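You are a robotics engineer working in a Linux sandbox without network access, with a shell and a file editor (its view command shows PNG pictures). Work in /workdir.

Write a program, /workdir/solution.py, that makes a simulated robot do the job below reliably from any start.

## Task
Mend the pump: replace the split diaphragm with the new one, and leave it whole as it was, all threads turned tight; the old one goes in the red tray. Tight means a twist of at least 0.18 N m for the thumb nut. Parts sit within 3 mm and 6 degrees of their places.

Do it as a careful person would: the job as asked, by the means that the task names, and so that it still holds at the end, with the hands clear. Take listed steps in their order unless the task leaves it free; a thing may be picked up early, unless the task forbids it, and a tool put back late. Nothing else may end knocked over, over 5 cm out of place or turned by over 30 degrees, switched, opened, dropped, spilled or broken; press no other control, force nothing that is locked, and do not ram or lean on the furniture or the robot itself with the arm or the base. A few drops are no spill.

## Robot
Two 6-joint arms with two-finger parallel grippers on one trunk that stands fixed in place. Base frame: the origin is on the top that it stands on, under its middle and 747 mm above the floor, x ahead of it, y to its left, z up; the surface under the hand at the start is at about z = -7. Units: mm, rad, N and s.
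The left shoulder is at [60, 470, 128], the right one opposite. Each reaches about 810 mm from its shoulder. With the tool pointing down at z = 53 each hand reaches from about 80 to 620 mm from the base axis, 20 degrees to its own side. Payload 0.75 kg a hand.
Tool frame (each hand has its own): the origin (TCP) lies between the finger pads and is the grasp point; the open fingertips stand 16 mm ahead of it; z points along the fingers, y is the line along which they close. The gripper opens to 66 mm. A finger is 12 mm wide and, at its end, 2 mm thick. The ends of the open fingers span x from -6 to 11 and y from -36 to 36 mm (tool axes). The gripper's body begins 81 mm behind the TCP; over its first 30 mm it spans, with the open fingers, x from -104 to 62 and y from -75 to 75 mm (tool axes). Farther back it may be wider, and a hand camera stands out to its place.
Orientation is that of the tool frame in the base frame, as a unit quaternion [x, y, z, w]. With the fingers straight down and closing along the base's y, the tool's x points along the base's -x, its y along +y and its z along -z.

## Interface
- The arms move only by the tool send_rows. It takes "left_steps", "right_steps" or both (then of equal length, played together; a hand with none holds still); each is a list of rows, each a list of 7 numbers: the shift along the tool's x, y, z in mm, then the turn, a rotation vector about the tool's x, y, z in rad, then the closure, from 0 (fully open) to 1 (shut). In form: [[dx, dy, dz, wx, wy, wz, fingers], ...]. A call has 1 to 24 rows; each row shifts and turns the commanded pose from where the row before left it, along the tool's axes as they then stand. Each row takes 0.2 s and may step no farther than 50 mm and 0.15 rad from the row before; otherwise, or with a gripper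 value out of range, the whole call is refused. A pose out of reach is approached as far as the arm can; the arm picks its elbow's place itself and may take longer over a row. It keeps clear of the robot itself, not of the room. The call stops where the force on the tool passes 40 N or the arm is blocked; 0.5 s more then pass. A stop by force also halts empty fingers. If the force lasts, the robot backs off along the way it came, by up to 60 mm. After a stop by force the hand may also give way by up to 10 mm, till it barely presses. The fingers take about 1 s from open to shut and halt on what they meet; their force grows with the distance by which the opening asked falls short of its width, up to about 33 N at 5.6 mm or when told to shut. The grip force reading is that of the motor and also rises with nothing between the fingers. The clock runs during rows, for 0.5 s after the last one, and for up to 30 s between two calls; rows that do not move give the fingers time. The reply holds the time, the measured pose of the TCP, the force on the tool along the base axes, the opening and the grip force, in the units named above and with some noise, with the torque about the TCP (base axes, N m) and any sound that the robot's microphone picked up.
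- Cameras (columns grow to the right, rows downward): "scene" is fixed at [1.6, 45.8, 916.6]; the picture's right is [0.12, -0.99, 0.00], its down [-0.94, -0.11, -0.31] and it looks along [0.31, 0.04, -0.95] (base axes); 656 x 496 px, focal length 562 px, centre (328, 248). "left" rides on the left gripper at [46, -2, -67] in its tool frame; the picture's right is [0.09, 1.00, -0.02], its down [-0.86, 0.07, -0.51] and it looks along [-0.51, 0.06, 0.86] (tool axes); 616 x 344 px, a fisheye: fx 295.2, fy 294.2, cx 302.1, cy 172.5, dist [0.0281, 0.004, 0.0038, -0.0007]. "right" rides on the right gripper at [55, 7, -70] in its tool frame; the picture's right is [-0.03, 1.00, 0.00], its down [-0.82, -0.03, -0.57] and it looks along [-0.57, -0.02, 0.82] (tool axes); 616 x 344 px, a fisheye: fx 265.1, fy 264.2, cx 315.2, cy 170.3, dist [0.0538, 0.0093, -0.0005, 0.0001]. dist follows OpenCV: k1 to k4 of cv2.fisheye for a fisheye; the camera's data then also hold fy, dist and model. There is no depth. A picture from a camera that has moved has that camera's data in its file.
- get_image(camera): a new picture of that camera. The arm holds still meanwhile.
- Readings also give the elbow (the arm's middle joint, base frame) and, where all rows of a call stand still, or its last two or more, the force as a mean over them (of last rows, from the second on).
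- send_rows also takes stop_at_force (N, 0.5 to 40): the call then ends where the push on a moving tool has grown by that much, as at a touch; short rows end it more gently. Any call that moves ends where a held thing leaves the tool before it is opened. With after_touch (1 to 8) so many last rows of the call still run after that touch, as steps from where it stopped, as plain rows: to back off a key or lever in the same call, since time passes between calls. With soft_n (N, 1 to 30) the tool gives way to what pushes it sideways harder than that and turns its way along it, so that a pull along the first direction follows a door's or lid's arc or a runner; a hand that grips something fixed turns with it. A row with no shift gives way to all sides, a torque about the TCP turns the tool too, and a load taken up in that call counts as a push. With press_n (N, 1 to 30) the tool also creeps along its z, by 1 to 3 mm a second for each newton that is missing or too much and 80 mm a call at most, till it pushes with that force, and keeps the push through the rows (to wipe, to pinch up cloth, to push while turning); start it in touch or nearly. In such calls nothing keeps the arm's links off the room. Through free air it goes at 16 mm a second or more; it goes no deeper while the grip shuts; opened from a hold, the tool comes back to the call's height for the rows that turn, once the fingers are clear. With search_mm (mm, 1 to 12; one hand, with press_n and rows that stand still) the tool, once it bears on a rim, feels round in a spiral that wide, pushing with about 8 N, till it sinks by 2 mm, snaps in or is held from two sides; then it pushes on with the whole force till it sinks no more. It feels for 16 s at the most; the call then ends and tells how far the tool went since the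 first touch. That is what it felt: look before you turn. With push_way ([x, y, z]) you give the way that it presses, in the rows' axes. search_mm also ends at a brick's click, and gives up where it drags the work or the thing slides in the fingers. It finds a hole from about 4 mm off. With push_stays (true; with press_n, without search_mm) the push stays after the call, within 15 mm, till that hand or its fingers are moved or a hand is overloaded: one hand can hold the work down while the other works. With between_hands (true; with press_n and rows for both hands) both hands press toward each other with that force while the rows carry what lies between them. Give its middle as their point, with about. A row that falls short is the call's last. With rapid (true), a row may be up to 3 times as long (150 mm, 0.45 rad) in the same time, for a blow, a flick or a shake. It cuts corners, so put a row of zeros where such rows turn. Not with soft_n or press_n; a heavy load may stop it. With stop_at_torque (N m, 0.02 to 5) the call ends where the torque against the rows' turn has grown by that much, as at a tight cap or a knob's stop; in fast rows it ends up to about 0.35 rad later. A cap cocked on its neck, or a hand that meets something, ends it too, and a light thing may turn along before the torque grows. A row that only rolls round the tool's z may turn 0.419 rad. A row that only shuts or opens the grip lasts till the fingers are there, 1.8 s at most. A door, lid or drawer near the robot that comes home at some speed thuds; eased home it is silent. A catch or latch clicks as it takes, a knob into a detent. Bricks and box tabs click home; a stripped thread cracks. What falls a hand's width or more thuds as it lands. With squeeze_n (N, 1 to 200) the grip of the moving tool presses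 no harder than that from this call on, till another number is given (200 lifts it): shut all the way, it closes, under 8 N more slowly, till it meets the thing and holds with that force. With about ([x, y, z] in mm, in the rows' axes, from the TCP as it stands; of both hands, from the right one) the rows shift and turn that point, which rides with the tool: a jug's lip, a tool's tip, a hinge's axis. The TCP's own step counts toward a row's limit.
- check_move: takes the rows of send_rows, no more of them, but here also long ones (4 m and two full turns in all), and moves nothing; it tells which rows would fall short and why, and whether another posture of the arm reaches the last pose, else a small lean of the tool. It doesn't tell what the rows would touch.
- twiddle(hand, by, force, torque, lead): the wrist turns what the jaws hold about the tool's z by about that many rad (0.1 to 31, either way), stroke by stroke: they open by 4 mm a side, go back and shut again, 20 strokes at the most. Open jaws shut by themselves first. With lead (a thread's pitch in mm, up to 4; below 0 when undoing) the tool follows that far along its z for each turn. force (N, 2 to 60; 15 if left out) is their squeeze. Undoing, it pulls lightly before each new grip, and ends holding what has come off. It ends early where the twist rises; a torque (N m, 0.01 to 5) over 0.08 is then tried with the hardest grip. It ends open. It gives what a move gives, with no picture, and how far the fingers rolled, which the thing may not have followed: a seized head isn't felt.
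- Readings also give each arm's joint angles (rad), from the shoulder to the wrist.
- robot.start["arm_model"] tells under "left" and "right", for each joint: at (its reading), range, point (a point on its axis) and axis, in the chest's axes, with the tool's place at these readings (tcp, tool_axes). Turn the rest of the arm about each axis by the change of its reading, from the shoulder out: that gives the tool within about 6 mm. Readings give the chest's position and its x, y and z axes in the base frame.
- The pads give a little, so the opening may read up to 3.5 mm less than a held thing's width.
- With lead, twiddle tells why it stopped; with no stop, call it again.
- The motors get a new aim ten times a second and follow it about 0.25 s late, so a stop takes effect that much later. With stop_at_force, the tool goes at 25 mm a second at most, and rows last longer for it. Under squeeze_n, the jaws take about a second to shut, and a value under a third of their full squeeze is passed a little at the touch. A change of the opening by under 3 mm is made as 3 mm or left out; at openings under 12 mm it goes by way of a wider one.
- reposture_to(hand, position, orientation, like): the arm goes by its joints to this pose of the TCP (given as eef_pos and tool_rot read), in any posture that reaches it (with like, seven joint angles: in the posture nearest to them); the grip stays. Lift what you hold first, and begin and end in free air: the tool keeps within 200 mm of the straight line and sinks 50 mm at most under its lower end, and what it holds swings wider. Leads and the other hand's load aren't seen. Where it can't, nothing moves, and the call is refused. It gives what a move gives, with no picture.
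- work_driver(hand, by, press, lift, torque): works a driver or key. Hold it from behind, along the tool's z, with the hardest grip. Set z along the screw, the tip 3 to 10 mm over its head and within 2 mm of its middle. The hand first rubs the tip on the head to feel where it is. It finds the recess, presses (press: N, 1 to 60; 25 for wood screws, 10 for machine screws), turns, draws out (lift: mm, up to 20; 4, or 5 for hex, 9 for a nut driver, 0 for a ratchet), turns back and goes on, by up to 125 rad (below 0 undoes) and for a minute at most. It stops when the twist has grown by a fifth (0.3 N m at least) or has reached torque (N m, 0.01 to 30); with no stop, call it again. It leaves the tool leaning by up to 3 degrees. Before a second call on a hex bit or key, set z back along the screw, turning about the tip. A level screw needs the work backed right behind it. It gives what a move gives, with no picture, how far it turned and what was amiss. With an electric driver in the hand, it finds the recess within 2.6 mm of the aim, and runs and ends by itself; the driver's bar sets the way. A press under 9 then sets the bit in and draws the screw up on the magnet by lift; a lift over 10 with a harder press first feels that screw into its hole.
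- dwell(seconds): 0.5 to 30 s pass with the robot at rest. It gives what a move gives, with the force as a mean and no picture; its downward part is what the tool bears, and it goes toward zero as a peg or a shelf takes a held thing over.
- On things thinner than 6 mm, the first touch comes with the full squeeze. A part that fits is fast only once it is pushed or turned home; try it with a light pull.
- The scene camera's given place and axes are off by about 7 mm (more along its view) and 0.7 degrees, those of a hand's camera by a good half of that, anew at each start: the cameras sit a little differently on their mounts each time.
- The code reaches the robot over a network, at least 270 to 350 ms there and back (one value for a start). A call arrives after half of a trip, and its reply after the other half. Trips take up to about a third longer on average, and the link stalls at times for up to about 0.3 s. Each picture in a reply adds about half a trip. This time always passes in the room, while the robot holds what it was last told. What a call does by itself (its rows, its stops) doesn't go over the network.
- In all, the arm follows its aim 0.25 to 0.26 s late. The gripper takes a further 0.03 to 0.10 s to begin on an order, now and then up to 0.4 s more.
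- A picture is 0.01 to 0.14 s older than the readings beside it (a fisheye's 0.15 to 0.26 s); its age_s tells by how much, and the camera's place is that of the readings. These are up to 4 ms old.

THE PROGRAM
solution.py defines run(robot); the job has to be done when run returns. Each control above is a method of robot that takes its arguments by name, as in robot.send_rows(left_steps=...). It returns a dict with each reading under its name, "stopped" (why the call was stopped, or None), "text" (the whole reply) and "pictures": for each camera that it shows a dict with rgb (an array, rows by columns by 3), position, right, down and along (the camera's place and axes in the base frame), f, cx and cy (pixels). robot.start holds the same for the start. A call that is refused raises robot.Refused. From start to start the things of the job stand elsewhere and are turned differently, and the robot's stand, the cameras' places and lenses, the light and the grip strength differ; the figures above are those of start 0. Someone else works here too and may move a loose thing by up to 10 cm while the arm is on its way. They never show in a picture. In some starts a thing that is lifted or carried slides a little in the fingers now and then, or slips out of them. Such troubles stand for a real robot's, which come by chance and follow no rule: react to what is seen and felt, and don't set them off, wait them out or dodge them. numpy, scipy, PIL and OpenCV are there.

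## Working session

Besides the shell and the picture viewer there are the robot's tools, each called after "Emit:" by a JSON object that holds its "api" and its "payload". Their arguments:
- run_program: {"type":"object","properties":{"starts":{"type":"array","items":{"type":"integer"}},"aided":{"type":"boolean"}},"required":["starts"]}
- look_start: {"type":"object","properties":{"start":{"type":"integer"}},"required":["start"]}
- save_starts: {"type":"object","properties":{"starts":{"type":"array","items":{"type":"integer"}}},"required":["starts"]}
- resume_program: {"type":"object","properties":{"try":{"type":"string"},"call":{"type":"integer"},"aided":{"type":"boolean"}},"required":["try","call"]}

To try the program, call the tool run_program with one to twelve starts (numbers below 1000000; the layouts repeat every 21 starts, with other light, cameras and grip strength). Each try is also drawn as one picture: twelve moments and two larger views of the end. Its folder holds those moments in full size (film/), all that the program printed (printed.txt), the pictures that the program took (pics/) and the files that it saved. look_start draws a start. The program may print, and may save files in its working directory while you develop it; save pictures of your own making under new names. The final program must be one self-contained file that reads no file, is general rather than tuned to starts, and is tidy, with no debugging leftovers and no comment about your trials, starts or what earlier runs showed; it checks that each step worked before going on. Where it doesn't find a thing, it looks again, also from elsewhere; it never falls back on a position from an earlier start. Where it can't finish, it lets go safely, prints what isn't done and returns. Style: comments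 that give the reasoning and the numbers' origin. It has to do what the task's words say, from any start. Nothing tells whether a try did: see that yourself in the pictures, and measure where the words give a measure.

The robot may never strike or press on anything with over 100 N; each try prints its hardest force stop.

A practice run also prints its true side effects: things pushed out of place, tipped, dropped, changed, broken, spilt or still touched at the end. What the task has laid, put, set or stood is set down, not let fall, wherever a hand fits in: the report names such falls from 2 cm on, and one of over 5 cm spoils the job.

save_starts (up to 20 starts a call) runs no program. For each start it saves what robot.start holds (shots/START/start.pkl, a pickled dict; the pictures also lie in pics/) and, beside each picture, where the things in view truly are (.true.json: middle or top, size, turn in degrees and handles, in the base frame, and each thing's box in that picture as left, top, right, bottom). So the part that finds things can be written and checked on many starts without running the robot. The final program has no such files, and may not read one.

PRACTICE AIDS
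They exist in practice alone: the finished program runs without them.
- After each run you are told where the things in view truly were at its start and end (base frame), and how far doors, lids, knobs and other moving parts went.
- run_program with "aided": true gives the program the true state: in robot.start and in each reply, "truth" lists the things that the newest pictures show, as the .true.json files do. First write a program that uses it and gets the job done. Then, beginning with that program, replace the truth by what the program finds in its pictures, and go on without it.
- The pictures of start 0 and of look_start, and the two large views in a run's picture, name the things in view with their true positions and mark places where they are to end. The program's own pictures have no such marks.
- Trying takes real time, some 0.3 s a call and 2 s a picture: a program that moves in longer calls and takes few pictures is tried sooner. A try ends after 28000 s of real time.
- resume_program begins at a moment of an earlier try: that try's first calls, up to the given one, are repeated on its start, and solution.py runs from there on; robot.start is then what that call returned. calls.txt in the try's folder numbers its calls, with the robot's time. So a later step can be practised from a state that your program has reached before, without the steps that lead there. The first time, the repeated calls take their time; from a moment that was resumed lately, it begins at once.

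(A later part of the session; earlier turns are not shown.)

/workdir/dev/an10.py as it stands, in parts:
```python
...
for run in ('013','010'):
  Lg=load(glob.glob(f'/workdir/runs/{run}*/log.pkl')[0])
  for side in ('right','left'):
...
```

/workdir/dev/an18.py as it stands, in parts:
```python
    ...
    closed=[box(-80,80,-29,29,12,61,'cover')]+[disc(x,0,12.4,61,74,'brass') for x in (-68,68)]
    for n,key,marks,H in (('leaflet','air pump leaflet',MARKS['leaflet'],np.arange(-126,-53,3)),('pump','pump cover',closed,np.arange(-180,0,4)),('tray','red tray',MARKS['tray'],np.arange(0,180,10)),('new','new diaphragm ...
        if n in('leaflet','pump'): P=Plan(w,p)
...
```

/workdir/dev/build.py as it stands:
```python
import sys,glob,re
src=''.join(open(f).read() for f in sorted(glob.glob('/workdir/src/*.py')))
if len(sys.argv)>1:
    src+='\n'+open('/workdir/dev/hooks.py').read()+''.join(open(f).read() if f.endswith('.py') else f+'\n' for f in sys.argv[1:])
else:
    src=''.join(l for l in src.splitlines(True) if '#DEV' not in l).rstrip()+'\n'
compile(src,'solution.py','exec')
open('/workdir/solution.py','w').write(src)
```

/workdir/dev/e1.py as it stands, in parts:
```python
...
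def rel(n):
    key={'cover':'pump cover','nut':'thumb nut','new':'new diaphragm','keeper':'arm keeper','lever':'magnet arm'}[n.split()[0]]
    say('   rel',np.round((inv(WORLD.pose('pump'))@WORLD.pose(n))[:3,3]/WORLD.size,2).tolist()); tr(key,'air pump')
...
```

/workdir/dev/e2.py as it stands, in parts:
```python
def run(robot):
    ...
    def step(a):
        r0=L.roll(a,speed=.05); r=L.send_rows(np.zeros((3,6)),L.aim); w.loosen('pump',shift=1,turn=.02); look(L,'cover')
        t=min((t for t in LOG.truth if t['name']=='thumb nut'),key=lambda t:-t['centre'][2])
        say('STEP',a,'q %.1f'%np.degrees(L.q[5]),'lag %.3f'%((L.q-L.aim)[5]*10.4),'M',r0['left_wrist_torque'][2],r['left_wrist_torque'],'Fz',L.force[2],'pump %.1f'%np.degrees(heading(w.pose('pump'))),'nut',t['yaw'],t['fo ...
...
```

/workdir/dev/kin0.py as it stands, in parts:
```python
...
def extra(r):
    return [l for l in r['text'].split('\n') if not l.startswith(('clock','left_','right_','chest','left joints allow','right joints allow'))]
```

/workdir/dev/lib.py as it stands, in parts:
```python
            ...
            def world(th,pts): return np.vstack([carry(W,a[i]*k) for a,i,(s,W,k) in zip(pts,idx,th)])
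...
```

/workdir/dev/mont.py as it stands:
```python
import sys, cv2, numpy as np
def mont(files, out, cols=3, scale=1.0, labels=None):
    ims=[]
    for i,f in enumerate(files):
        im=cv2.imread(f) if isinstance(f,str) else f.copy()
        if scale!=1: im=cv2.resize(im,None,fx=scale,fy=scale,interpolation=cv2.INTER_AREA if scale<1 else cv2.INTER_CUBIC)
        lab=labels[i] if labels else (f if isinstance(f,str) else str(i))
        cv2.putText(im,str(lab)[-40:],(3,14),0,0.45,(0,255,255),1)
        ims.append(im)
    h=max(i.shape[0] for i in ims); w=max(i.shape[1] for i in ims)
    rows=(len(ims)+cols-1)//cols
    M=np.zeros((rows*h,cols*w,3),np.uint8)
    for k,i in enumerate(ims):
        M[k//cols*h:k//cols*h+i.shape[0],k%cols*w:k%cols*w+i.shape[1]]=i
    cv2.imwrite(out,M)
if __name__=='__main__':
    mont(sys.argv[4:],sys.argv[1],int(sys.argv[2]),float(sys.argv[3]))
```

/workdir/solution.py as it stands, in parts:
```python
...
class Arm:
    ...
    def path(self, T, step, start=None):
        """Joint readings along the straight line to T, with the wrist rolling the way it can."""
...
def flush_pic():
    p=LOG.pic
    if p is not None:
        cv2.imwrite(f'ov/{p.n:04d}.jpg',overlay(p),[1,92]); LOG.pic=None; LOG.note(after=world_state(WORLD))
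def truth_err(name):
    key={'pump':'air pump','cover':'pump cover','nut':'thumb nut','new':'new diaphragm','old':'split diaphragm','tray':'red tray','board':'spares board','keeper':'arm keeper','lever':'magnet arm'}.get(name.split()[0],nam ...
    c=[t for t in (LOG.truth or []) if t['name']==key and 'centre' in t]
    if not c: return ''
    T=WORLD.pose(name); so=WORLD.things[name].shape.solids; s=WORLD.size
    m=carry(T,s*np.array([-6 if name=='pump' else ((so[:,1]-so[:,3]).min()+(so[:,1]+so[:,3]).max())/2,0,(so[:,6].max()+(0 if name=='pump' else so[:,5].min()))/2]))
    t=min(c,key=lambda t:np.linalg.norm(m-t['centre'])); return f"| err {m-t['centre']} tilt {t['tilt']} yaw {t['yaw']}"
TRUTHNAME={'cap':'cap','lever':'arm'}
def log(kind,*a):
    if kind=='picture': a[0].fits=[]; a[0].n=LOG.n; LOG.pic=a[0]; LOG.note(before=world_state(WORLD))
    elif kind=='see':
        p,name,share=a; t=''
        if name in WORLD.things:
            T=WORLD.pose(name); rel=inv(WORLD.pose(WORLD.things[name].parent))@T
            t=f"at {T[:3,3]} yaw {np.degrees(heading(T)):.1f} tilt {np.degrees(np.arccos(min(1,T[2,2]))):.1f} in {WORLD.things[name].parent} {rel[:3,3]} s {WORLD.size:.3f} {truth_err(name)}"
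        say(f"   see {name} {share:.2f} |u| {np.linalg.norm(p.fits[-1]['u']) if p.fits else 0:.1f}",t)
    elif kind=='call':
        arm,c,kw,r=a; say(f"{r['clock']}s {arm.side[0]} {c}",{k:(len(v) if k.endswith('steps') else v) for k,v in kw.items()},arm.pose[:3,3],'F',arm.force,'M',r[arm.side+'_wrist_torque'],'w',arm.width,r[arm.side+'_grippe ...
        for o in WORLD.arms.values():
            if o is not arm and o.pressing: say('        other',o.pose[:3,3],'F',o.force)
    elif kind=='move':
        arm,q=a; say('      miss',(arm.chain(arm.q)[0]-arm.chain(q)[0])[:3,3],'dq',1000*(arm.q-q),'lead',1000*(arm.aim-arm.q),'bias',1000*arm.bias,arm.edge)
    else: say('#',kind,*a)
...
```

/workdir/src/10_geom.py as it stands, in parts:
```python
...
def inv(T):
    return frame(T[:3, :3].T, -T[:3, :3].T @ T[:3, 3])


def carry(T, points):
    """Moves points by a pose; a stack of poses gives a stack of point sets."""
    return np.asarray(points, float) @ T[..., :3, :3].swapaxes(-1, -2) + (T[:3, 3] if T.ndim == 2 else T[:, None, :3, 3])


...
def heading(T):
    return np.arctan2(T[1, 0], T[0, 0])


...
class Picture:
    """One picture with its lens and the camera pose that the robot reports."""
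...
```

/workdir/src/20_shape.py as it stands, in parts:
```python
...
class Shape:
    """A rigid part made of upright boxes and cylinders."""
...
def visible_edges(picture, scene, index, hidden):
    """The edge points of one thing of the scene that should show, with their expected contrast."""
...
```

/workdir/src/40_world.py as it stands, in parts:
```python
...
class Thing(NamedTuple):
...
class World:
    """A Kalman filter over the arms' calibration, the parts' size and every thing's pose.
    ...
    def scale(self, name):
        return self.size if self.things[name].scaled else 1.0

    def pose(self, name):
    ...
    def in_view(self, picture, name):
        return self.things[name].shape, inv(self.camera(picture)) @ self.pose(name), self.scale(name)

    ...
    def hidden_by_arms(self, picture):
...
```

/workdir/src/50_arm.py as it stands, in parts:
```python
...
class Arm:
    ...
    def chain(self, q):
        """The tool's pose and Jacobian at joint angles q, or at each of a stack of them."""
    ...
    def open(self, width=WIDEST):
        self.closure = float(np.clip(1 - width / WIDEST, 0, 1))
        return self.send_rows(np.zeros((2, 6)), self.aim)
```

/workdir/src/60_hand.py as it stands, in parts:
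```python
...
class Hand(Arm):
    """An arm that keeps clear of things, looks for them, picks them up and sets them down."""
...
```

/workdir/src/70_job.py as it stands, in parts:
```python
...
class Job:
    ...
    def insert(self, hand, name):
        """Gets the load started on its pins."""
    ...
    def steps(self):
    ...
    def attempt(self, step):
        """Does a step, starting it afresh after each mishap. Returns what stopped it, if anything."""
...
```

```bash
        if PARTS[name].is_round:                          # its y may as well be the line of the fingers
            spin = rot([0, 0, np.arctan2(-grasp[0, 1], grasp[1, 1])])
            grip[:3, :3], planned = grip[:3, :3] @ spin, planned @ spin
        self.pinch(name)
        return frame(rot(rotvec(grip[:3, :3] @ planned.T) * [0, 1, 0]) @ planned, grip[:3, 3] * [1, 0, 1])

    def lift(self, name, grip):
        """Draws what the fingers hold straight up, off its pins or its seat."""
        start, in_pump = self.pose, name in self.world.on("pump")
        for pull in (14, 22, 30):                         # the soft joints make about 1 N of each mm
            self.move(at(z=pull) @ start, step=3, learn=0)
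            if self.pose[2, 3] - start[2, 3] > 9:
                break
        else:
            self.move(start, learn=0)
            raise Failed(f"the {name} does not come off")
        if self.width < 2:
            raise Failed(f"the fingers have slipped off the {name}")
        self.world.put(name, self.side, grip, shift=(1, 0.3), lift=0.5, tilt=0.01, turn=0.02 * (not PARTS[name].is_round))
        if in_pump:
            self.world.loosen("pump", shift=1.5, turn=0.015)
        self.draw_clear()
        self.check_load(self.look())

    def draw_clear(self):
        """Rises with the load until that is above the table, and above the pump if it is over that."""
        foot = self.world.in_pump(self.load)
        over_pump = self.load != "pump" and abs(foot[0]) < 100 and abs(foot[1]) < 50
        height = self.world.table + (STUD_TOP * self.world.size + MARGIN if over_pump else 25)
        rise = height - self.world.pose(self.load)[2, 3]
        if rise > 0:
            self.move(self.within_reach(at(z=rise) @ self.pose), step=8)

    def check_load(self, picture):
        """Sees where the load is in the fingers: as before, or having slid between the pads."""
        world, name = self.world, self.load
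        world.loosen(name, shift=(0.15, 0.03), lift=0.1)
        before = world.remember()
        firm, unmoved = world.see(picture, name), world.remember()
        if firm < 0.85:
            world.recall(before)
            world.loosen(name, shift=(3, 0.1), lift=3, tilt=(0, 0.12))
            if world.see(picture, name) < max(firm + 0.12, 0.45):
                world.recall(unmoved)

    def back_off(self, distance=45):
        if self.pressing:
            self.press(0)
        self.move(self.within_reach(self.pose @ at(z=-distance)), step=10)

    def set_down(self, places, ignore=()):
        """Sets the load down at the best of some poses."""
        name = self.load
        rating = self.rate(places @ inv(self.grip(name)), self.opening_for(name), ignore)
        if rating.max() == -np.inf:
            raise Failed(f"there is no room to set the {name} down")
        place = places[rating.argmax()]
        self.go(self.within_reach(at(z=35) @ place @ inv(self.grip(name))))
        self.check_load(self.look())
        self.move(at(z=3) @ place @ inv(self.grip(name)), step=8)
        if not self.touch_down(14):
            raise Failed(f"the {name} meets no ground")
        self.press(0)
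        self.world.lay(name, self.world.pose(name), 1.5)
        self.open(self.opening_for(name))
        self.back_off()
        self.world.see_whole(self.look(), name)

E
cat > src/70_job.py <<'E'

# ---------------------------------------------------------------- the job

ALL_ROUND = np.radians(np.arange(-180, 180, 15))
WRENCH = 1.3                       # rad that a nut is turned in one grip while the pump is held
TIGHT = 0.33                       # N m as read: the 0.18 asked, 0.05 of joint friction, and half as much again
HOVER = 2.5                        # mm over its entry at which a part is lined up
# Where a part is tried next if it does not go in; the narrowest fit forgives 0.6 mm.
PROBES = [(0, 0)] + [(r * np.cos(a), r * np.sin(a)) for r, n in ((0.9, 5), (1.7, 6)) for a in np.arange(n) * 2 * np.pi / n]
# Where the other hand's fingertips can hold the pump down meanwhile: cover, lever, deck and coil.
HOLDS = {**{name: [(x * part, 0, ROOF) for part in (-0.62, -0.3, 0, 0.3)] for name, x in STUDS.items()},
         "keeper": [(-24, 0, 42), (4, 0, 42), (26, 0, 47.7), (-9, 22, DECK), (-9, -22, DECK), (44, 0, 48.9)],
         "old diaphragm": [(-34, 15, DECK), (-34, -15, DECK), (20, 0, DECK), (44, 0, 48.9)]}


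class Job:
    def __init__(self, robot):
        self.robot, self.world = robot, World()
        self.hands = [Hand(robot, self.world, side) for side in ("left", "right")]
        self.world.add("stand", STAND, "table", np.eye(4), scaled=False)
        self.bare = self.found_at = None

    # ------------------------------------------------------------ finding things

    def overview(self):
        picture = Picture(self.robot.get_image(camera="scene"), "scene")
        log("picture", picture)  #DEV
        return picture

    def nearest(self, point):
        return min(self.hands, key=lambda hand: hand.radius(point))

    def spot(self, picture, name):
        """Lays a thing where the scene camera most likely shows it."""
        T = next(self.world.candidates(picture, name, (300, 100), 900), None)
        if T is None:
            self.world.lost.add(name)
        else:
            self.world.lay(name, T, 6)
        return T

    def find(self, name, **options):
        """Looks for a thing where it was, then where the scene camera suggests, then all over."""
        world = self.world

        def places():
            yield world.pose(name)
            for hand in self.hands:
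                hand.rest()
            yield from list(world.candidates(self.overview(), name, (300, 100), 900))
            yield from (at(x, y) for y in (60, 210, -90, 360, 490, -220) for x in (200, 360))

        for place in places():
            hand = self.nearest(place[:3, 3])
            if not hand.load:
                hand.open()
            for picture in hand.views(np.r_[place[:2, 3], world.table + 20], (220, 270)):
                if world.recognise(picture, name, place, **options):
                    world.lost.discard(name)
                    return
        raise Failed(f"the {name} is nowhere to be seen")

    def calibrate(self, hand):
        """Learns where a hand's camera and fingertips truly are, from its fingers and the pump."""
        world = self.world
        for width in (30, WIDEST):
            hand.open(width)
            ground = self.parking("cover", [hand])[0][:3, 3]
            if not any(world.see_fingers(picture) for picture in hand.views(ground, [200] * 5, slant=0.4)):
                raise Failed(f"the {hand.side} camera does not show its fingers")
        seen = 0
        for picture in hand.views(carry(world.pose("pump"), [0, 0, ROOF]), (210, 170, 150, 190, 150, 170, 150, 210, 240)):
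            seen += world.recognise(picture, "pump", shift=12, enough=0.65)
            if seen == 6:
                return
        if seen < 3:
            world.lost.add("pump")
            raise Failed(f"the {hand.side} camera does not show the pump")

    def survey(self):
        world, unknown = self.world, at(-900, yaw=-np.pi / 2)
        for hand in self.hands:
            hand.fold_away()
        world.add("leaflet", LEAFLET, "table", unknown, scaled=False)
        world.add("tray", TRAY, "table", unknown, scaled=False)
        for name, part in PARTS.items():
            loose = name in ("pump", "new diaphragm")
            world.add(name, part.shape, "table" if loose else "pump", unknown if loose else at(*part.seat))
        for name in STUDS:                                # a nut may sit short of tight
            world.put(name, "pump", at(STUDS[name], 0, ROOF + 1), shift=0.2, lift=1.5)
        picture = self.overview()
        self.spot(picture, "leaflet")
        first_seen = self.spot(picture, "pump")
        self.map_out(picture)
        self.find("pump", shift=15, enough=0.65)
        nearer = self.nearest(world.pose("pump")[:3, 3])
        for hand in (nearer, nearer.other):
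            self.calibrate(hand)
            hand.rest()
        self.found_at = world.pose("pump")
        if first_seen is not None and np.linalg.norm((self.found_at - first_seen)[:2, 3]) < 40:
            world.scene_error += (self.found_at - first_seen)[:2, 3]
        self.map_out(picture)

    def map_out(self, picture):
        for name in ("leaflet", "tray", "new diaphragm"):
            self.spot(picture, name)
        cluttered, seen = Plan(self.world, picture).cluttered()
        self.bare = seen & ~cluttered

    def parking(self, name, hands):
        """Poses for a part on bare table: clear of everything, near the pump but not in the way."""
        world, step = self.world, 3
        places = GROUND[::step, ::step]
        points = np.pad(places.reshape(-1, 2), ((0, 0), (0, 1)), constant_values=world.table + 8)
        need = PARTS[name].across / 2 + 35                # the open fingers reach out so far

        def short_of(wanted, gaps):
            return np.maximum(wanted - gaps.reshape(places.shape[:2]), 0)

        def space(free):
            return CELL * cv2.distanceTransform(free.astype(np.uint8), cv2.DIST_L2, 3)[::step, ::step]

        to_pump = world.distance(points, ["pump"]).reshape(places.shape[:2])
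        cost = (to_pump + 5 * short_of(need + 45, to_pump) + 50 * short_of(need, world.distance(points, world.on("table")))
                + 15 * short_of(need, space(self.bare)) + 5 * short_of(need, space(~Plan(world, self.overview()).cluttered()[0])))
        for hand in hands:                                # well within reach, lest someone move it
            out = hand.radius(places)
            cost += 10 * short_of(240, out) + 2 * short_of(-470, -out) + 100 * short_of(-555, -out)
        if PARTS[name].is_round:
            return turned(at(*points[cost.argmin(), :2], world.table), ALL_ROUND)
        # A long part is as badly placed as the worst point along it.
        half = int((60 if name == "cover" else 35) / CELL / step)
        costs = []
        for yaw in ALL_ROUND[:12]:
            line = np.zeros((2 * half + 1,) * 2, np.uint8)
            line[tuple(np.round(half + np.outer([np.cos(yaw), np.sin(yaw)], range(-half, half + 1))).astype(int))] = 1
            costs.append(cv2.dilate(cost, line).ravel())
        turn, cell = np.unravel_index(np.argmin(costs), np.shape(costs))
        return turned(at(*points[cell, :2], world.table, ALL_ROUND[turn]), (0, np.pi))

    # ------------------------------------------------------------ choosing hands and grips

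    def grasps(self, name, leans=(0,)):
        """Tool poses in a part's frame. The tips' middle is 2.5 mm off the axis about which a nut turns."""
        part = PARTS[name]
        tips = at(0 if name in STUDS else -2.5, 0, -TIP)
        return np.array([frame(pointing(yaw, lean), [0, 0, part.tips * self.world.size]) @ tips
                         for yaw in (ALL_ROUND if part.is_round else (0, np.pi)) for lean in leans])

    def pick(self, hand, name):
        grasps = self.grasps(name, (0,) if name in STUDS else (0, 0.3, -0.3))
        rating = hand.rate(self.world.pose(name) @ grasps, hand.opening_for(name), [name] + self.world.on(name))
        if rating.max() == -np.inf:
            raise Failed(f"the {hand.side} hand can't get at the {name}")
        hand.reach_for(name, grasps[rating.argmax()], hand.opening_for(name))
        hand.lift(name, hand.take_hold(name, grasps[rating.argmax()]))

    def fetch(self, hand, name):
        """Gets a loose part into a hand; what is out of its reach, the other hand passes over."""
        if hand.load != name:
            if hand.radius(self.world.pose(name)[:3, 3]) > 570:
                self.pick(hand.other, name)
                hand.other.set_down(self.parking(name, self.hands))
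                hand.other.rest()
            self.pick(hand, name)

    def team(self, name):
        """The best way for one hand to pull or wrench a part while the other holds the pump down."""
        world, plans = self.world, []
        grasps = self.grasps(name, (0,) if name in STUDS else (0, 0.3, -0.3, 0.55, -0.55))
        for worker in self.hands:
            rolls = (-WRENCH / 2, 0, WRENCH / 2) if name in STUDS else (0,)
            q, swept, room = zip(*(worker.room_to_work(world.pose(name) @ grasps @ at(yaw=roll),
                                                       worker.opening_for(name), [name]) for roll in rolls))
            works = np.flatnonzero((np.min(room, 0) > 1.5) & (abs(q[0] - q[-1])[:, 5] < np.pi))
            spots = carry(world.pose("pump"), np.array(HOLDS[name]) * world.size)
            holds = np.array([frame(leaning(worker.other.bearing(spot) + way, lean, roll), spot) @ at(-3, 0, -TIP)
                              for spot in spots for way in np.arange(-1.6, 1.7, 0.4) for lean in (0.3, 0.55, 0.8)
                              for roll in ALL_ROUND[::3]])
            _, holding, space = worker.other.room_to_work(holds, 0, ())
            holds, holding = holds[space > 2], holding[space > 2]
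            if len(works) and len(holds):
                gaps = gaps_between(np.hstack(swept)[works], holding)
                apart = np.linalg.norm((holds @ at(z=TIP) - world.pose(name))[:, :2, 3], axis=1)
                # A pull is best met close by; a nut's twist is met by the feet's friction anywhere.
                merit = (np.minimum(gaps, 25) - 20 * (1 + holds[:, 2, 2]) - 0.15 * apart * (name not in STUDS)
                         + (2 * np.minimum(np.min(room, 0), 5) - 50 * (1 + grasps[:, 2, 2]))[works, None])
                i, k = np.unravel_index(np.where(gaps > 8, merit, -np.inf).argmax(), gaps.shape)
                log("team", name, worker.side, gaps[i, k], merit[i, k], np.arccos(-grasps[works[i], 2, 2]), np.arccos(-holds[k, 2, 2]), apart[k])  #DEV
                if gaps[i, k] > 8:
                    plans.append((merit[i, k], worker, grasps[works[i]], inv(world.pose("pump")) @ holds[k]))
        if not plans:
            raise Failed(f"the hands can't both get at the pump for the {name}")
        return max(plans, key=lambda plan: plan[0])[1:]

    def hold_for(self, name, roll=0.0):
        """Holds the pump down, and puts the other hand's fingers round a part; roll as in Arm.roll."""
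        worker, grasp, hold = self.team(name)
        holder, grasp = worker.other, grasp @ at(yaw=-roll)
        worker.rest()
        holder.reach_for("pump", at(z=4) @ hold, 0)
        holder.move(self.world.pose("pump") @ at(z=-1) @ hold, step=2, learn=0)
        holder.press(15)
        self.world.loosen("pump", shift=1.5, turn=0.015)
        worker.reach_for(name, grasp, worker.opening_for(name))
        return worker, grasp

    def end_hold(self, holder):
        holder.back_off(60)
        holder.rest()
        self.world.loosen("pump", shift=1.5, turn=0.015)

    # ------------------------------------------------------------ the nuts

    def spin(self, hand, name, angle, **options):
        """Turns a nut stroke by stroke and ends holding it; tells how far it went before a stop."""
        world, way, gone = self.world, int(np.sign(angle)), 0.0
        first = world.in_pump(name)[2]

        def free_roll(way):
            angles = way * np.arange(0.1, 6.4, 0.1)
            q = hand.q + angles[:, None] * hand.rolling
            free = (way * q @ hand.rolling < hand.limits[5, 1] - 0.25) & (hand.clearance(q, ["pump"] + world.on("pump")) > MARGIN)
            return angles[free.argmin()] - 0.1 * way

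        while True:
            hand.open(hand.opening_for(name))
            hand.roll(free_roll(-way))
            stroke = free_roll(way)
            if abs(stroke) < 1:
                raise Failed(f"there is no room to turn the {name}")
            height = np.clip(first + way * gone / (2 * np.pi) * PITCH, ROOF, ROOF + THREAD)
            world.put(name, "pump", at(STUDS[name], 0, height + 1), shift=0.3, lift=1.5)
            hand.watch(name)
            world.put(name, "pump", at(STUDS[name], 0, height))
            grasp = at(yaw=heading(inv(hand.grip(name)))) @ self.grasps(name)[0]
            hand.settle(world.pose(name) @ grasp, side=1.0, tries=4)
            grip, before = hand.take_hold(name, grasp), hand.q[5]
            stopped = hand.roll(stroke, **options)["stopped"]
            world.loosen(name, shift=0.3, lift=1.5)
            gone += abs(hand.q[5] - before)
            log("spin", gone, stopped)  #DEV
            if stopped or gone > abs(angle):
                return gone, grip

    def unscrew(self, name):
        world = self.world
        if name in world.on("pump"):
            worker, _ = self.hold_for(name, -WRENCH / 2)
            worker.pinch(name)
            worker.roll(WRENCH, speed=0.1)
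            worker.open(worker.opening_for(name))
            self.end_hold(worker.other)
            # A turn and a bit more than the thread is long; past its end the nut just spins.
            _, grip = self.spin(worker, name, 2 * np.pi * (THREAD / PITCH + 1))
            worker.lift(name, grip)
            worker.set_down(self.parking(name, [self.fitter(name)]))

    def tighten(self, name):
        """Pulls a seated nut tight. The fingers slip at 0.25 to 0.42 N m, so the thread can't strip."""
        worker, grasp = self.hold_for(name, WRENCH / 2)
        most = 0.0
        for _ in range(3):
            worker.pinch(name)
            gone = 0.0
            while gone < WRENCH - 0.05 and most < TIGHT:
                worker.roll(-0.1, speed=0.05)
                gone, most = gone + 0.1, max(most, worker.twist)
            worker.open(worker.opening_for(name))
            if most >= TIGHT:
                break
            worker.roll(gone)
            worker.watch(name)
            worker.settle(self.world.pose(name) @ grasp, side=1.0)
        worker.back_off()
        self.end_hold(worker.other)
        log("tight", most)  #DEV
        if most < 0.25:
            raise Failed(f"the {name} does not come tight")

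    # ------------------------------------------------------------ taking off and putting on

    def fitter(self, name):
        return self.nearest(carry(self.world.pose("pump"), PARTS[name].seat))

    def take_off(self, name):
        if name in self.world.on("pump"):
            if name in HOLDS:
                hand, grasp = self.hold_for(name)
                hand.lift(name, hand.take_hold(name, grasp))
                self.end_hold(hand.other)
            else:
                hand = self.fitter(name)
                hand.other.rest()
                self.pick(hand, name)
            if name != "old diaphragm":
                hand.set_down(self.parking(name, {hand, self.fitter(name)}))

    def look_inside(self):
        """Only with the cover off does it show which end of the pump is which."""
        self.find("pump", enough=1.0)

    def throw_out(self, name="old diaphragm"):
        world = self.world
        hand = self.nearest(world.pose("tray")[:3, 3])
        if hand.other.load:
            hand.other.set_down(self.parking(name, self.hands))
            hand.other.rest()
        self.fetch(hand, name)
        self.find("tray")
        hand.set_down(turned(world.pose("tray") @ at(z=4), ALL_ROUND))
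        hand.rest()

    def line_up(self, hand, name, yaw, offset):
        """Brings the load to hover just over its pins, by what the camera shows of both."""
        world, part = self.world, PARTS[name]
        entry = at(*np.r_[part.seat[:2], part.entry] * world.size + [*offset, 0], yaw)
        for tries in (2, 3, 3, 3):
            q = hand.joints_for(world.pose("pump") @ entry @ inv(hand.grip(name)))
            q = q - HOVER * hand.downward(q)
            holes = carry(hand.grip(name), np.outer(part.holes, [world.size, 0, 0]))
            if tries > 2 and hand.is_at(q, holes, 0.6):
                return
            hand.home_in(q, holes, 0.5, tries)
            picture = hand.look()
            hand.check_load(picture)
            if name != "cover":                           # that hides the pump
                world.recognise(picture, "pump", enough=0.4)

    def insert(self, hand, name):
        """Gets the load started on its pins."""
        world, part = self.world, PARTS[name]
        seat = world.pose("pump") @ at(*np.array(part.seat) * world.size)
        yaws = ALL_ROUND if part.is_round else np.zeros(1)
        poses = turned(seat, yaws) @ inv(hand.grip(name))
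        rating = hand.rate(poses, hand.opening_for(name), ())
        if name in STUDS:                                 # start where the wrist has most of a turn left
            rating = np.where(rating > -np.inf, -abs(hand.solve(poses)[0] @ hand.rolling - 2.5), rating)
        else:                                             # the camera sees most looking along the pump
            rating += 2 * np.cos(yaws)
        if rating.max() == -np.inf:
            raise Failed(f"the {hand.side} hand can't bring the {name} to its place")
        yaw = yaws[rating.argmax()]

        def over(height):
            return world.pose("pump") @ at(*np.r_[part.seat[:2], height] * world.size, yaw) @ inv(hand.grip(name))

        if name == "cover":
            self.find("pump", enough=0.4)
        hand.go(hand.within_reach(over(STUD_TOP + MARGIN)))
        if name == "cover":
            hand.check_load(hand.look())
        else:
            hand.watch("pump")
        hand.move(over(part.entry + 8), step=8)
        for offset in PROBES:
            self.line_up(hand, name, yaw, offset)
            log("probe", offset, world.in_pump(name))  #DEV
            hand.sink(world.size * (world.in_pump(name)[2] - part.entry) + 5)
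            if name in STUDS and world.in_pump(name)[2] > part.entry - 2.5:
                hand.press(3)                             # turning under a light push, it finds the stud
                hand.roll(-3.0, speed=0.24)
                hand.press(0)
            log("sunk", world.in_pump(name) - [0, 0, part.entry])  #DEV
            if name in ("new diaphragm", "keeper") or world.in_pump(name)[2] < part.entry - 2.5:
                return over
            hand.sink(-8)
            hand.move(over(part.entry + 8))
            world.loosen("pump", shift=0.4, turn=0.003)
        raise Failed(f"the {name} does not go over its pins")

    def seat(self, hand, name, **doubt):
        self.world.put(name, "pump", at(*PARTS[name].seat), **doubt)
        self.world.loosen("pump", shift=1.5, turn=0.015)
        hand.press(0)
        hand.open(hand.opening_for(name))
        hand.back_off(60)

    def bring(self, name):
        """Fetches a part and starts it on its pins."""
        hand = self.fitter(name)
        hand.other.rest()
        if name == "cover" or name in STUDS:              # these hide their studs, so look beforehand
            hand.open()
            for x in STUDS.values() if name == "cover" else [STUDS[name]]:
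                for picture in hand.views(carry(self.world.pose("pump"), [0.7 * x, 0, ROOF]), (140, 140), slant=0.3):
                    if self.world.recognise(picture, "pump") and name in STUDS:
                        self.world.see(picture, "pump")
        self.fetch(hand, name)
        return hand, self.insert(hand, name)

    def slide_on(self, name):
        hand, over = self.bring(name)
        hand.move(over(PARTS[name].seat[2] + 1), step=3, learn=0)
        hand.touch_down(6)
        log("down", self.world.in_pump(name))  #DEV
        if self.world.in_pump(name)[2] > PARTS[name].seat[2] + 2.5:
            raise Failed(f"the {name} does not go all the way down")
        self.seat(hand, name, shift=0.5, turn=0.008)

    def snap_on(self, name):
        world = self.world

        def pushed_home(hand, forces):
            for force in forces:
                if "snap" not in hand.heard:
                    hand.press(force)
            return "snap" in hand.heard

        hand = self.fitter(name)
        hand.heard = ""
        if name not in world.on("pump"):
            hand, _ = self.bring(name)
            world.put(name, "pump", at(*PARTS[name].seat))
            pushed_home(hand, (5, 10, 15))
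            self.seat(hand, name, shift=0.1)
        if "snap" not in hand.heard:
            # The pads slide before a tight one snaps, so the tips push on its top, astride any stem.
            top, width = (13.5, 0) if name == "keeper" else (10.4, 13)
            grasps = at(z=top + 10 - PARTS[name].tips) @ self.grasps(name)
            hand.reach_for(name, grasps[hand.rate(world.pose(name) @ grasps, width, [name]).argmax()], width)
            hand.touch_down(12)
            snapped = pushed_home(hand, (10, 18, 24, 29))
            proud = (carry(hand.pose, [0, 0, TIP]) - world.pose(name)[:3, 3])[2] - top * world.size
            hand.back_off(60)
            world.loosen("pump", shift=1.5, turn=0.015)
            if not snapped and proud > 1.5:
                raise Failed(f"the {name} does not snap home")

    def screw_on(self, name):
        world = self.world
        if name in world.on("pump"):
            hand = self.fitter(name)
            grasps = self.grasps(name)
            hand.reach_for(name, grasps[hand.rate(world.pose(name) @ grasps, 40, [name]).argmax()], 40)
        else:
            hand, _ = self.bring(name)
            world.put(name, "pump", at(STUDS[name], 0, ROOF + THREAD))
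            world.loosen("pump", shift=1.5, turn=0.015)
        most = 2 * np.pi * (THREAD / PITCH + 3)
        gone, _ = self.spin(hand, name, -most, speed=0.24, stop_at_torque=0.08)
        hand.open(hand.opening_for(name))
        hand.back_off()
        if gone > most:
            raise Failed(f"the {name} does not run down its thread")

    # ------------------------------------------------------------ the whole

    def steps(self):
        return [("find the things", self.survey),
                *((f"take the {name} off", partial(self.unscrew, name)) for name in STUDS),
                ("take the cover off", partial(self.take_off, "cover")),
                ("look into the pump", self.look_inside),
                *((f"take the {name} out", partial(self.take_off, name)) for name in ("keeper", "lever", "old diaphragm")),
                ("put the old diaphragm in the tray", self.throw_out),
                ("fit the new diaphragm", partial(self.snap_on, "new diaphragm")),
                ("fit the lever", partial(self.slide_on, "lever")),
                ("fit the keeper", partial(self.snap_on, "keeper")),
                ("fit the cover", partial(self.slide_on, "cover")),
                *((f"run the {name} down", partial(self.screw_on, name)) for name in STUDS),
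                *((f"tighten the {name}", partial(self.tighten, name)) for name in STUDS)]

    def free_hands(self):
        """After a mishap: lets go of what is fast, sets down what is loose, and draws back."""
        for hand in sorted(self.hands, key=lambda hand: hand.pressing):
            if hand.load:
                hand.draw_clear()
            elif not hand.is_resting:
                if hand.closure == 1 and hand.width > 2:
                    hand.open(hand.width + PLAY)
                hand.back_off(60)
        for hand in sorted(self.hands, key=lambda hand: bool(hand.load)):
            if hand.load:
                hand.set_down(self.parking(hand.load, [hand]))

    def attempt(self, step):
        """Does a step, starting it afresh after each mishap. Returns what stopped it, if anything."""
        trouble = None
        for _ in range(5):
            try:
                if trouble:
                    self.free_hands()
                for name in sorted(self.world.lost & set(PARTS)):
                    self.find(name)
                step()
                return None
            except (Failed, self.robot.Refused) as error:
                trouble = error
                log("FAILED", error)  #DEV
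        return trouble


def run(robot):
    job = Job(robot)
E
python3 - <<'E'
s=open('/workdir/src/40_world.py').read()
s=s.replace("self.things, self.arms = {}, {}","self.things, self.arms, self.lost = {}, {}, set()")
open('/workdir/src/40_world.py','w').write(s)
s=open('/workdir/src/00_head.py').read()
s=s.replace("import itertools\n","from functools import partial\n")
open('/workdir/src/00_head.py','w').write(s)
E
cat dev/lib.py | head -30; cat runs/030*/calls.txt | tail -3
```

```text
import sys; sys.path.insert(0,'/workdir/dev')
for f in ('00_head','10_geom','20_shape'): exec(open(f'/workdir/src/{f}.py').read())
from kin0 import load, Kin, IDX, pose
from mont import mont
from plot import panel, save
np.set_printoptions(precision=2,suppress=True,linewidth=200)
def pics(run):
    L=load(f'/workdir/runs/{run}/log.pkl'); out=[]; last=L[0][2]
    for n,kw,r in L:
        if 'left_eef_pos' in r: last=r
        if n=='get_image':
            p=Picture(r['pictures'][kw['camera']]); p.cam=kw['camera']; p.r=last; p.truth=r.get('truth'); out.append(p)
    return L[0][2],out
def ortho(p,T,xr,yr,z,k=5):
    xs=np.arange(*xr,1/k); ys=np.arange(*yr,1/k)
    G=np.stack(list(np.meshgrid(xs,ys[::-1]))+[np.full((len(ys),len(xs)),z)],-1)
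    return sample(p.rgb,p.project(carry(T,G)))[...,::-1].clip(0,255).astype(np.uint8).copy()
FING=np.array([(-18.1,4.83,-32),(-0.58,0,15.9),(9.32,0,15.9),(9.32,1.8,15.9),(16.85,18.4,-22)])
def toolT(p): return frame(pose(p.r,p.cam)[1],pose(p.r,p.cam)[0])
def fpts(w):
    P=[];T=[];N=[]
    for sg in (-1,1):
        c=FING.copy(); c[:,1]=sg*(c[:,1]+w/2)
        for k,n in ((0,20),(1,8),(3,20)):
            t=(np.arange(n)[:,None]+1)/(n+1)
            P.append(c[k]+t*(c[k+1]-c[k]));T.append(np.tile(unit(c[k+1]-c[k])*sg,(n,1)));N.append(np.full(n,k+5+5*sg))
    return np.vstack(P),np.vstack(T),np.concatenate(N)
def fitmount(p):
    C=inv(toolT(p))@p.read; sig=np.r_[[4]*3,[0.005]*3]; P,T,N=fpts(p.r[p.cam+'_grip_width'])
    for it in range(3):
864 1456.6 s send_rows
865 1458.0 s send_rows
866 1458.5 s get_image
```

```bash
cd /workdir && df -h . | tail -1; du -sh runs; ls runs/030*/pics | head -4; ls runs/030*/ov | head -2; ls runs/030*/pics | wc -l; ls runs/030*/ov | wc -l; sed -n 1,14p dev/kin0.py
```

```text
/dev/vda        252G  2.2G   79G   3% /
774M	runs
867_left.json
867_left.png
872_right.json
872_right.png
0789.jpg
0792.jpg
52
24
import numpy as np, pickle, os, time, sys, cv2
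from scipy.spatial.transform import Rotation as Rot
def rv2m(v): return Rot.from_rotvec(v).as_matrix()
def m2rv(R): return Rot.from_matrix(R).as_rotvec()
def pose(r,h): return np.array(r[h+'_eef_pos'],float), Rot.from_quat(r[h+'_tool_rot']).as_matrix()
def down(yaw,pitch=0,roll=0):
    return Rot.from_euler('z',yaw,degrees=True).as_matrix()@Rot.from_euler('y',-pitch,degrees=True).as_matrix()@Rot.from_euler('x',roll,degrees=True).as_matrix()@np.diag([-1.,1,-1])
IDX=[0,1,3,4,5,6]
class Kin:
    def __init__(s,start,h):
        m=start['arm_model'][h]; c=np.array(start['chest position']); 
        c=np.array([0,0,128.])
        s.q0=np.array(m['at'])[IDX]; s.pt=np.array(m['point'])[IDX]+c; s.ax=np.array(m['axis'])[IDX]
        s.ax/=np.linalg.norm(s.ax,axis=1)[:,None]
```

```bash
cd /workdir && python3 - <<'E'
s=open('src/70_job.py').read()
a=s.index('def run(robot):')
s=s[:a].rstrip()+'''

    def work(self, steps):
        for i, (title, step) in enumerate(steps):
            log("step", self, title)  #DEV
            trouble = self.attempt(step)
            if trouble:
                print(f"Could not {title}: {trouble}.")
                print("Not done:", "; ".join(title for title, _ in steps[i:]))
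                self.attempt(self.free_hands)
                break
        else:
            print("The pump is mended, both nuts are tight, and the old diaphragm is in the tray.")
        for hand in self.hands:
            self.attempt(hand.rest)


def run(robot):
    job = Job(robot)
    job.work(job.steps())
'''
open('src/70_job.py','w').write(s)
E
cat > dev/hooks.py <<'E'
# ======== development harness
import pickle, os, sys, time, itertools, json
np.set_printoptions(precision=1, suppress=True, linewidth=220)
MAXFAIL=4; STOP=None; RESUME=None
class Logger:
    def __init__(s,robot,n=0):
        s._r=robot; s.Refused=robot.Refused; s.start=robot.start; s._f=open('log.pkl','wb'); s.n=n; s._put('start',{},robot.start); s.truth=robot.start.get('truth'); s.fails=0; s.clock=0
        global LOG,OUT; LOG=s; OUT=open('out.txt','w',buffering=1); os.makedirs('ov',exist_ok=True); s.pic=None
    def _put(s,n,kw,r):
        r=dict(r,n=s.n); r['pictures']={c:dict(p,rgb=None) for c,p in r.get('pictures',{}).items()}
        pickle.dump((n,kw,r),s._f); s._f.flush()
    def note(s,**kw): pickle.dump(('note',kw,{'pictures':{},'n':s.n}),s._f); s._f.flush()
    def __getattr__(s,n):
        if n.startswith('_'): raise AttributeError(n)
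        def f(**kw):
            flush_pic()
            r=getattr(s._r,n)(**kw); s.n+=1; s._put(n,kw,r); s.truth=r.get('truth') or s.truth; s.clock=r.get('clock',s.clock); return r
        return f
def say(*a): print(LOG.n,*a,file=OUT)
def extra(r):
    return [l for l in r['text'].split('\n') if not l.startswith(('clock','left_','right_','chest','left joints allow','right joints allow'))]
def world_state(w):
    return dict(x=w.x.copy(),doubt=w.doubt.copy(),where=dict(w.where),lost=set(w.lost),scene_error=w.scene_error.copy(),things={k:(next((n for n,v in globals().items() if v is t.shape),t.shape.solids),t.scaled,t.parent,t.anchor) for k,t in w.things.items()},
      arms={k:{a:b for a,b in vars(v).items() if a not in('robot','world')} for k,v in w.arms.items()})
def world_from(d,robot=None):
    w=World(); w.x,w.doubt,w.where,w.lost,w.scene_error=d['x'].copy(),d['doubt'].copy(),dict(d['where']),set(d['lost']),d['scene_error'].copy()
    for k,(sh,sc,pa,an) in d['things'].items(): w.things[k]=Thing(globals()[sh] if isinstance(sh,str) else Shape(sh),sc,pa,an)
    for k,v in d['arms'].items():
        a=w.arms[k]=Hand.__new__(Hand); vars(a).update(v); a.robot,a.world=robot,w
    return w
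def overlay(p,k=2):
    im=cv2.resize((255*(p.rgb[...,::-1]/255)**0.75).astype(np.uint8),None,fx=k,fy=k,interpolation=cv2.INTER_CUBIC)
    for ed in p.fits:
        for a,s,kn in zip(ed['uv'],ed['sup'],ed['known']): cv2.circle(im,tuple(np.round((a+.5)*k-.5).astype(int)),1,((0,255,0) if kn else (255,255,0)) if s>0.3 else (0,0,255) if kn else (255,0,255),-1)
    return im
def flush_pic():
    p=LOG.pic
    if p is not None:
        cv2.imwrite(f'ov/{p.n:04d}.jpg',overlay(p),[1,88]); LOG.pic=None; LOG.note(after=world_state(WORLD))
KEY={'pump':'air pump','cover':'pump cover','near':'thumb nut','far':'thumb nut','new':'new diaphragm','old':'split diaphragm','tray':'red tray','keeper':'arm keeper','lever':'magnet arm'}
def truth_err(name):
    c=[t for t in (LOG.truth or []) if t['name']==KEY.get(name.split()[0]) and 'centre' in t]
    if not c: return ''
    T=WORLD.pose(name); so=WORLD.things[name].shape.solids; s=WORLD.scale(name)
    m=carry(T,s*np.array([-6 if name=='pump' else ((so[:,1]-so[:,3]).min()+(so[:,1]+so[:,3]).max())/2,0,(so[:,6].max()+(0 if name=='pump' else so[:,5].min()))/2]))
    t=min(c,key=lambda t:np.linalg.norm(m-t['centre'])); return f"| err {m-t['centre']} tilt {t['tilt']} yaw {t['yaw']}"
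class Halt(BaseException): pass
def log(kind,*a):
    if kind=='picture': a[0].fits=[]; a[0].n=LOG.n; LOG.pic=a[0]; LOG.note(before=world_state(WORLD))
    elif kind=='see':
        p,name,share=a; t=''
        if name in WORLD.things:
            T=WORLD.pose(name); par=WORLD.things[name].parent; rel=inv(WORLD.pose(par))@T
            t=f"at {T[:3,3]} yaw {np.degrees(heading(T)):.1f} tilt {np.degrees(np.arccos(min(1,T[2,2]))):.1f} in {par} {rel[:3,3]/(WORLD.size if par=='pump' else 1) if par!='table' else ''} s {WORLD.size:.3f} {truth_err(name)}"
        say(f"   see {name} {share:.2f} |u| {np.linalg.norm(p.fits[-1]['u']) if p.fits else 0:.1f}",t)
    elif kind=='call':
        arm,kw,r=a; f=sys._getframe(2); st=[]
        while f and f.f_code.co_name!='attempt': st.append(f.f_code.co_name); f=f.f_back
        say(f"{r['clock']}s {arm.side[0]}",'<'.join([x for x in st if x not in('send','play')][:2]),len(kw[arm.side+'_steps']),arm.pose[:3,3],'F',arm.force,'Mz',arm.twist,'w',arm.width,r['stopped'] or '',extra(r) or '')
    elif kind=='move':
        arm,q=a; say('      miss',(arm.chain(arm.q)[0]-arm.chain(q)[0])[:3,3],'dq',1000*(arm.q-q),'bias',1000*arm.bias,'q',np.round(arm.q,2).tolist())
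    elif kind=='step':
        job,title=a; i=[t for t,_ in job.steps()].index(title); flush_pic()
        pickle.dump((LOG.n,i,world_state(WORLD),{k:v for k,v in vars(job).items() if k not in('robot','world','hands')}),open(f'ck_{i}.pkl','wb'))
        say('## STEP',i,title,'t',LOG.clock,'cpu %.0f'%time.process_time()); print('step',i,'call',LOG.n,'t',LOG.clock) if 0 else 0
        if STOP==i: raise Halt
    else:
        say('#',kind,*[round(float(x),2) if isinstance(x,(float,np.floating)) else x for x in a])
        if kind=='FAILED':
            print(LOG.n,*a); LOG.fails+=1
            if LOG.fails>=MAXFAIL: raise Halt
def run(robot):
    global WORLD
    if RESUME:
        n,i,d,v=pickle.load(open('/workdir/runs/'+RESUME,'rb')); robot=Logger(robot,n); job=Job.__new__(Job); vars(job).update(v)
        job.robot,job.world=robot,world_from(d,robot); job.hands=list(job.world.arms.values())
    else: job,i=Job(Logger(robot)),0
    WORLD=job.world
    try: job.work(job.steps()[i:])
    except Halt: print('halted')
    finally: flush_pic(); say('## END t',LOG.clock,'cpu %.0f'%time.process_time())
E
cat > dev/lib2.py <<'E'
import sys,glob; sys.path.insert(0,'/workdir/dev')
from mont import mont
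for f in sorted(glob.glob('/workdir/src/*.py'))+['/workdir/dev/hooks.py']: exec(compile(open(f).read(),f,'exec'))
np.set_printoptions(precision=2,suppress=True,linewidth=200)
SHOW=set()
def log(k,*a):
    if k in SHOW: print('  #',k,*[round(float(x),2) if isinstance(x,(float,np.floating)) else x for x in a if not isinstance(x,Picture)])
def load(f):
    out=[]; f=open(f,'rb')
    while True:
        try: out.append(pickle.load(f))
        except Exception: return out
def views(run,lo=0,hi=1e9,which='after'):
    d=glob.glob(f'/workdir/runs/{run}*')[0] if not os.path.exists(f'/workdir/runs/{run}') else f'/workdir/runs/{run}'; out={}; p=None
    for n,kw,r in load(d+'/log.pkl'):
        if n=='get_image':
            c=kw['camera']; p=None
            if lo<=r['n']<=hi:
                r['pictures'][c]['rgb']=cv2.imread(f"{d}/pics/{r['n']:03d}_{c}.png")[...,::-1]
                p=out[r['n']]=Picture(r,c); p.truth=r.get('truth'); p.n=r['n']; p.fits=[]
        elif n=='note' and p is not None:
            for k in ('before','after'):
                if k in kw: setattr(p,k,kw[k])
    for p in out.values():
        p.w=world_from(getattr(p,which,p.before))
        if p.name!='scene': p.q=p.w.arms[p.name].q; p.width=p.w.arms[p.name].width
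    return out
def draw(p,w=None,names=None):
    w=w or p.w; p.fits=[]; N=list(w.things); sc=[w.in_view(p,n) for n in N]
    for n in names or [n for n in N if n not in('stand','leaflet')]:
        try: e=visible_edges(p,sc,N.index(n),w.hidden_by_arms(p)); p.fits.append(dict(e,sup=np.ones(len(e['uv']))))
        except Exception: pass
    return overlay(p)
E
cat > dev/s.sh <<'E'
#!/bin/bash
# summary of a run
for d in /workdir/runs/$1*; do echo "== $d"; grep -E "## |FAILED|# (team|tight|sunk|down)|heard" $d/out.txt | sed -E 's/ F \[.*(\[.heard)/ \1/' | cut -c1-150; done
E
chmod +x dev/s.sh; python3 dev/build.py "STOP=1;MAXFAIL=1"
```

```text
(no output)
```

Emit:
{"api": "run_program", "payload": {"starts": [0], "aided": true}}

```text
start 0: the program ran to its end; ended at 148 s after 57 calls; force stops 0; side effects: none; picture: runs/033_start0/film.png
truly, at the start (base frame, mm): air pump middle [225.0, 37.0, 27.0], turned -74.0 degrees; pump cover middle [226.0, 32.0, 27.0], turned -74.0 degrees; new diaphragm middle [301.0, 301.0, 4.0], turned 143.0 degrees; thumb nut middle [208.0, 93.0, 57.0], turned -32.0 degrees; thumb nut middle [244.0, -30.0, 58.0], turned -79.0 degrees; scrap top [379.0, -33.0, -3.0], turned 60.0 degrees; red tray middle [379.0, -33.0, 3.0], turned 60.0 degrees; air pump leaflet middle [590.0, 83.0, 126.0], turned -101.0 degrees; spares board middle [410.0, 329.0, -3.0], turned -56.0 degrees; teal t-shirt middle [294.0, -407.0, 28.0], its own corners (two of the hem, then the upper outer ends) [[305.0, -472.0, -6.0], [270.0, -411.0, -6.0], [329.0, -307.0, -6.0], [338.0, -393.0, -6.0]], the middle of its top edge [319.0, -397.0, 70.0], 17% lying open
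truly, at the end (base frame, mm): air pump middle [225.0, 37.0, 27.0], turned -74.0 degrees; pump cover middle [226.0, 32.0, 27.0], turned -74.0 degrees; new diaphragm middle [301.0, 301.0, 4.0], turned 143.0 degrees; thumb nut middle [208.0, 93.0, 57.0], turned -32.0 degrees; thumb nut middle [244.0, -30.0, 58.0], turned -79.0 degrees; scrap top [379.0, -33.0, -3.0], turned 60.0 degrees; teal t-shirt middle [294.0, -407.0, 28.0], its own corners (two of the hem, then the upper outer ends) [[305.0, -472.0, -6.0], [270.0, -411.0, -6.0], [329.0, -307.0, -6.0], [338.0, -393.0, -6.0]], the middle of its top edge [319.0, -397.0, 70.0], 17% lying open; orange towel middle [527.0, 546.0, 14.0], its own corners [[439.0, 575.0, -6.0], [459.0, 478.0, -6.0], [515.0, 425.0, -4.0], [634.0, 597.0, -6.0]], 23% lying open; spares board middle [410.0, 329.0, -3.0], turned -56.0 degrees; temple leaflet middle [153.0, -945.0, 126.0], turned -103.0 degrees; sponge filter leaflet middle [352.0, -992.0, 126.0], turned -103.0 degrees
halted
```

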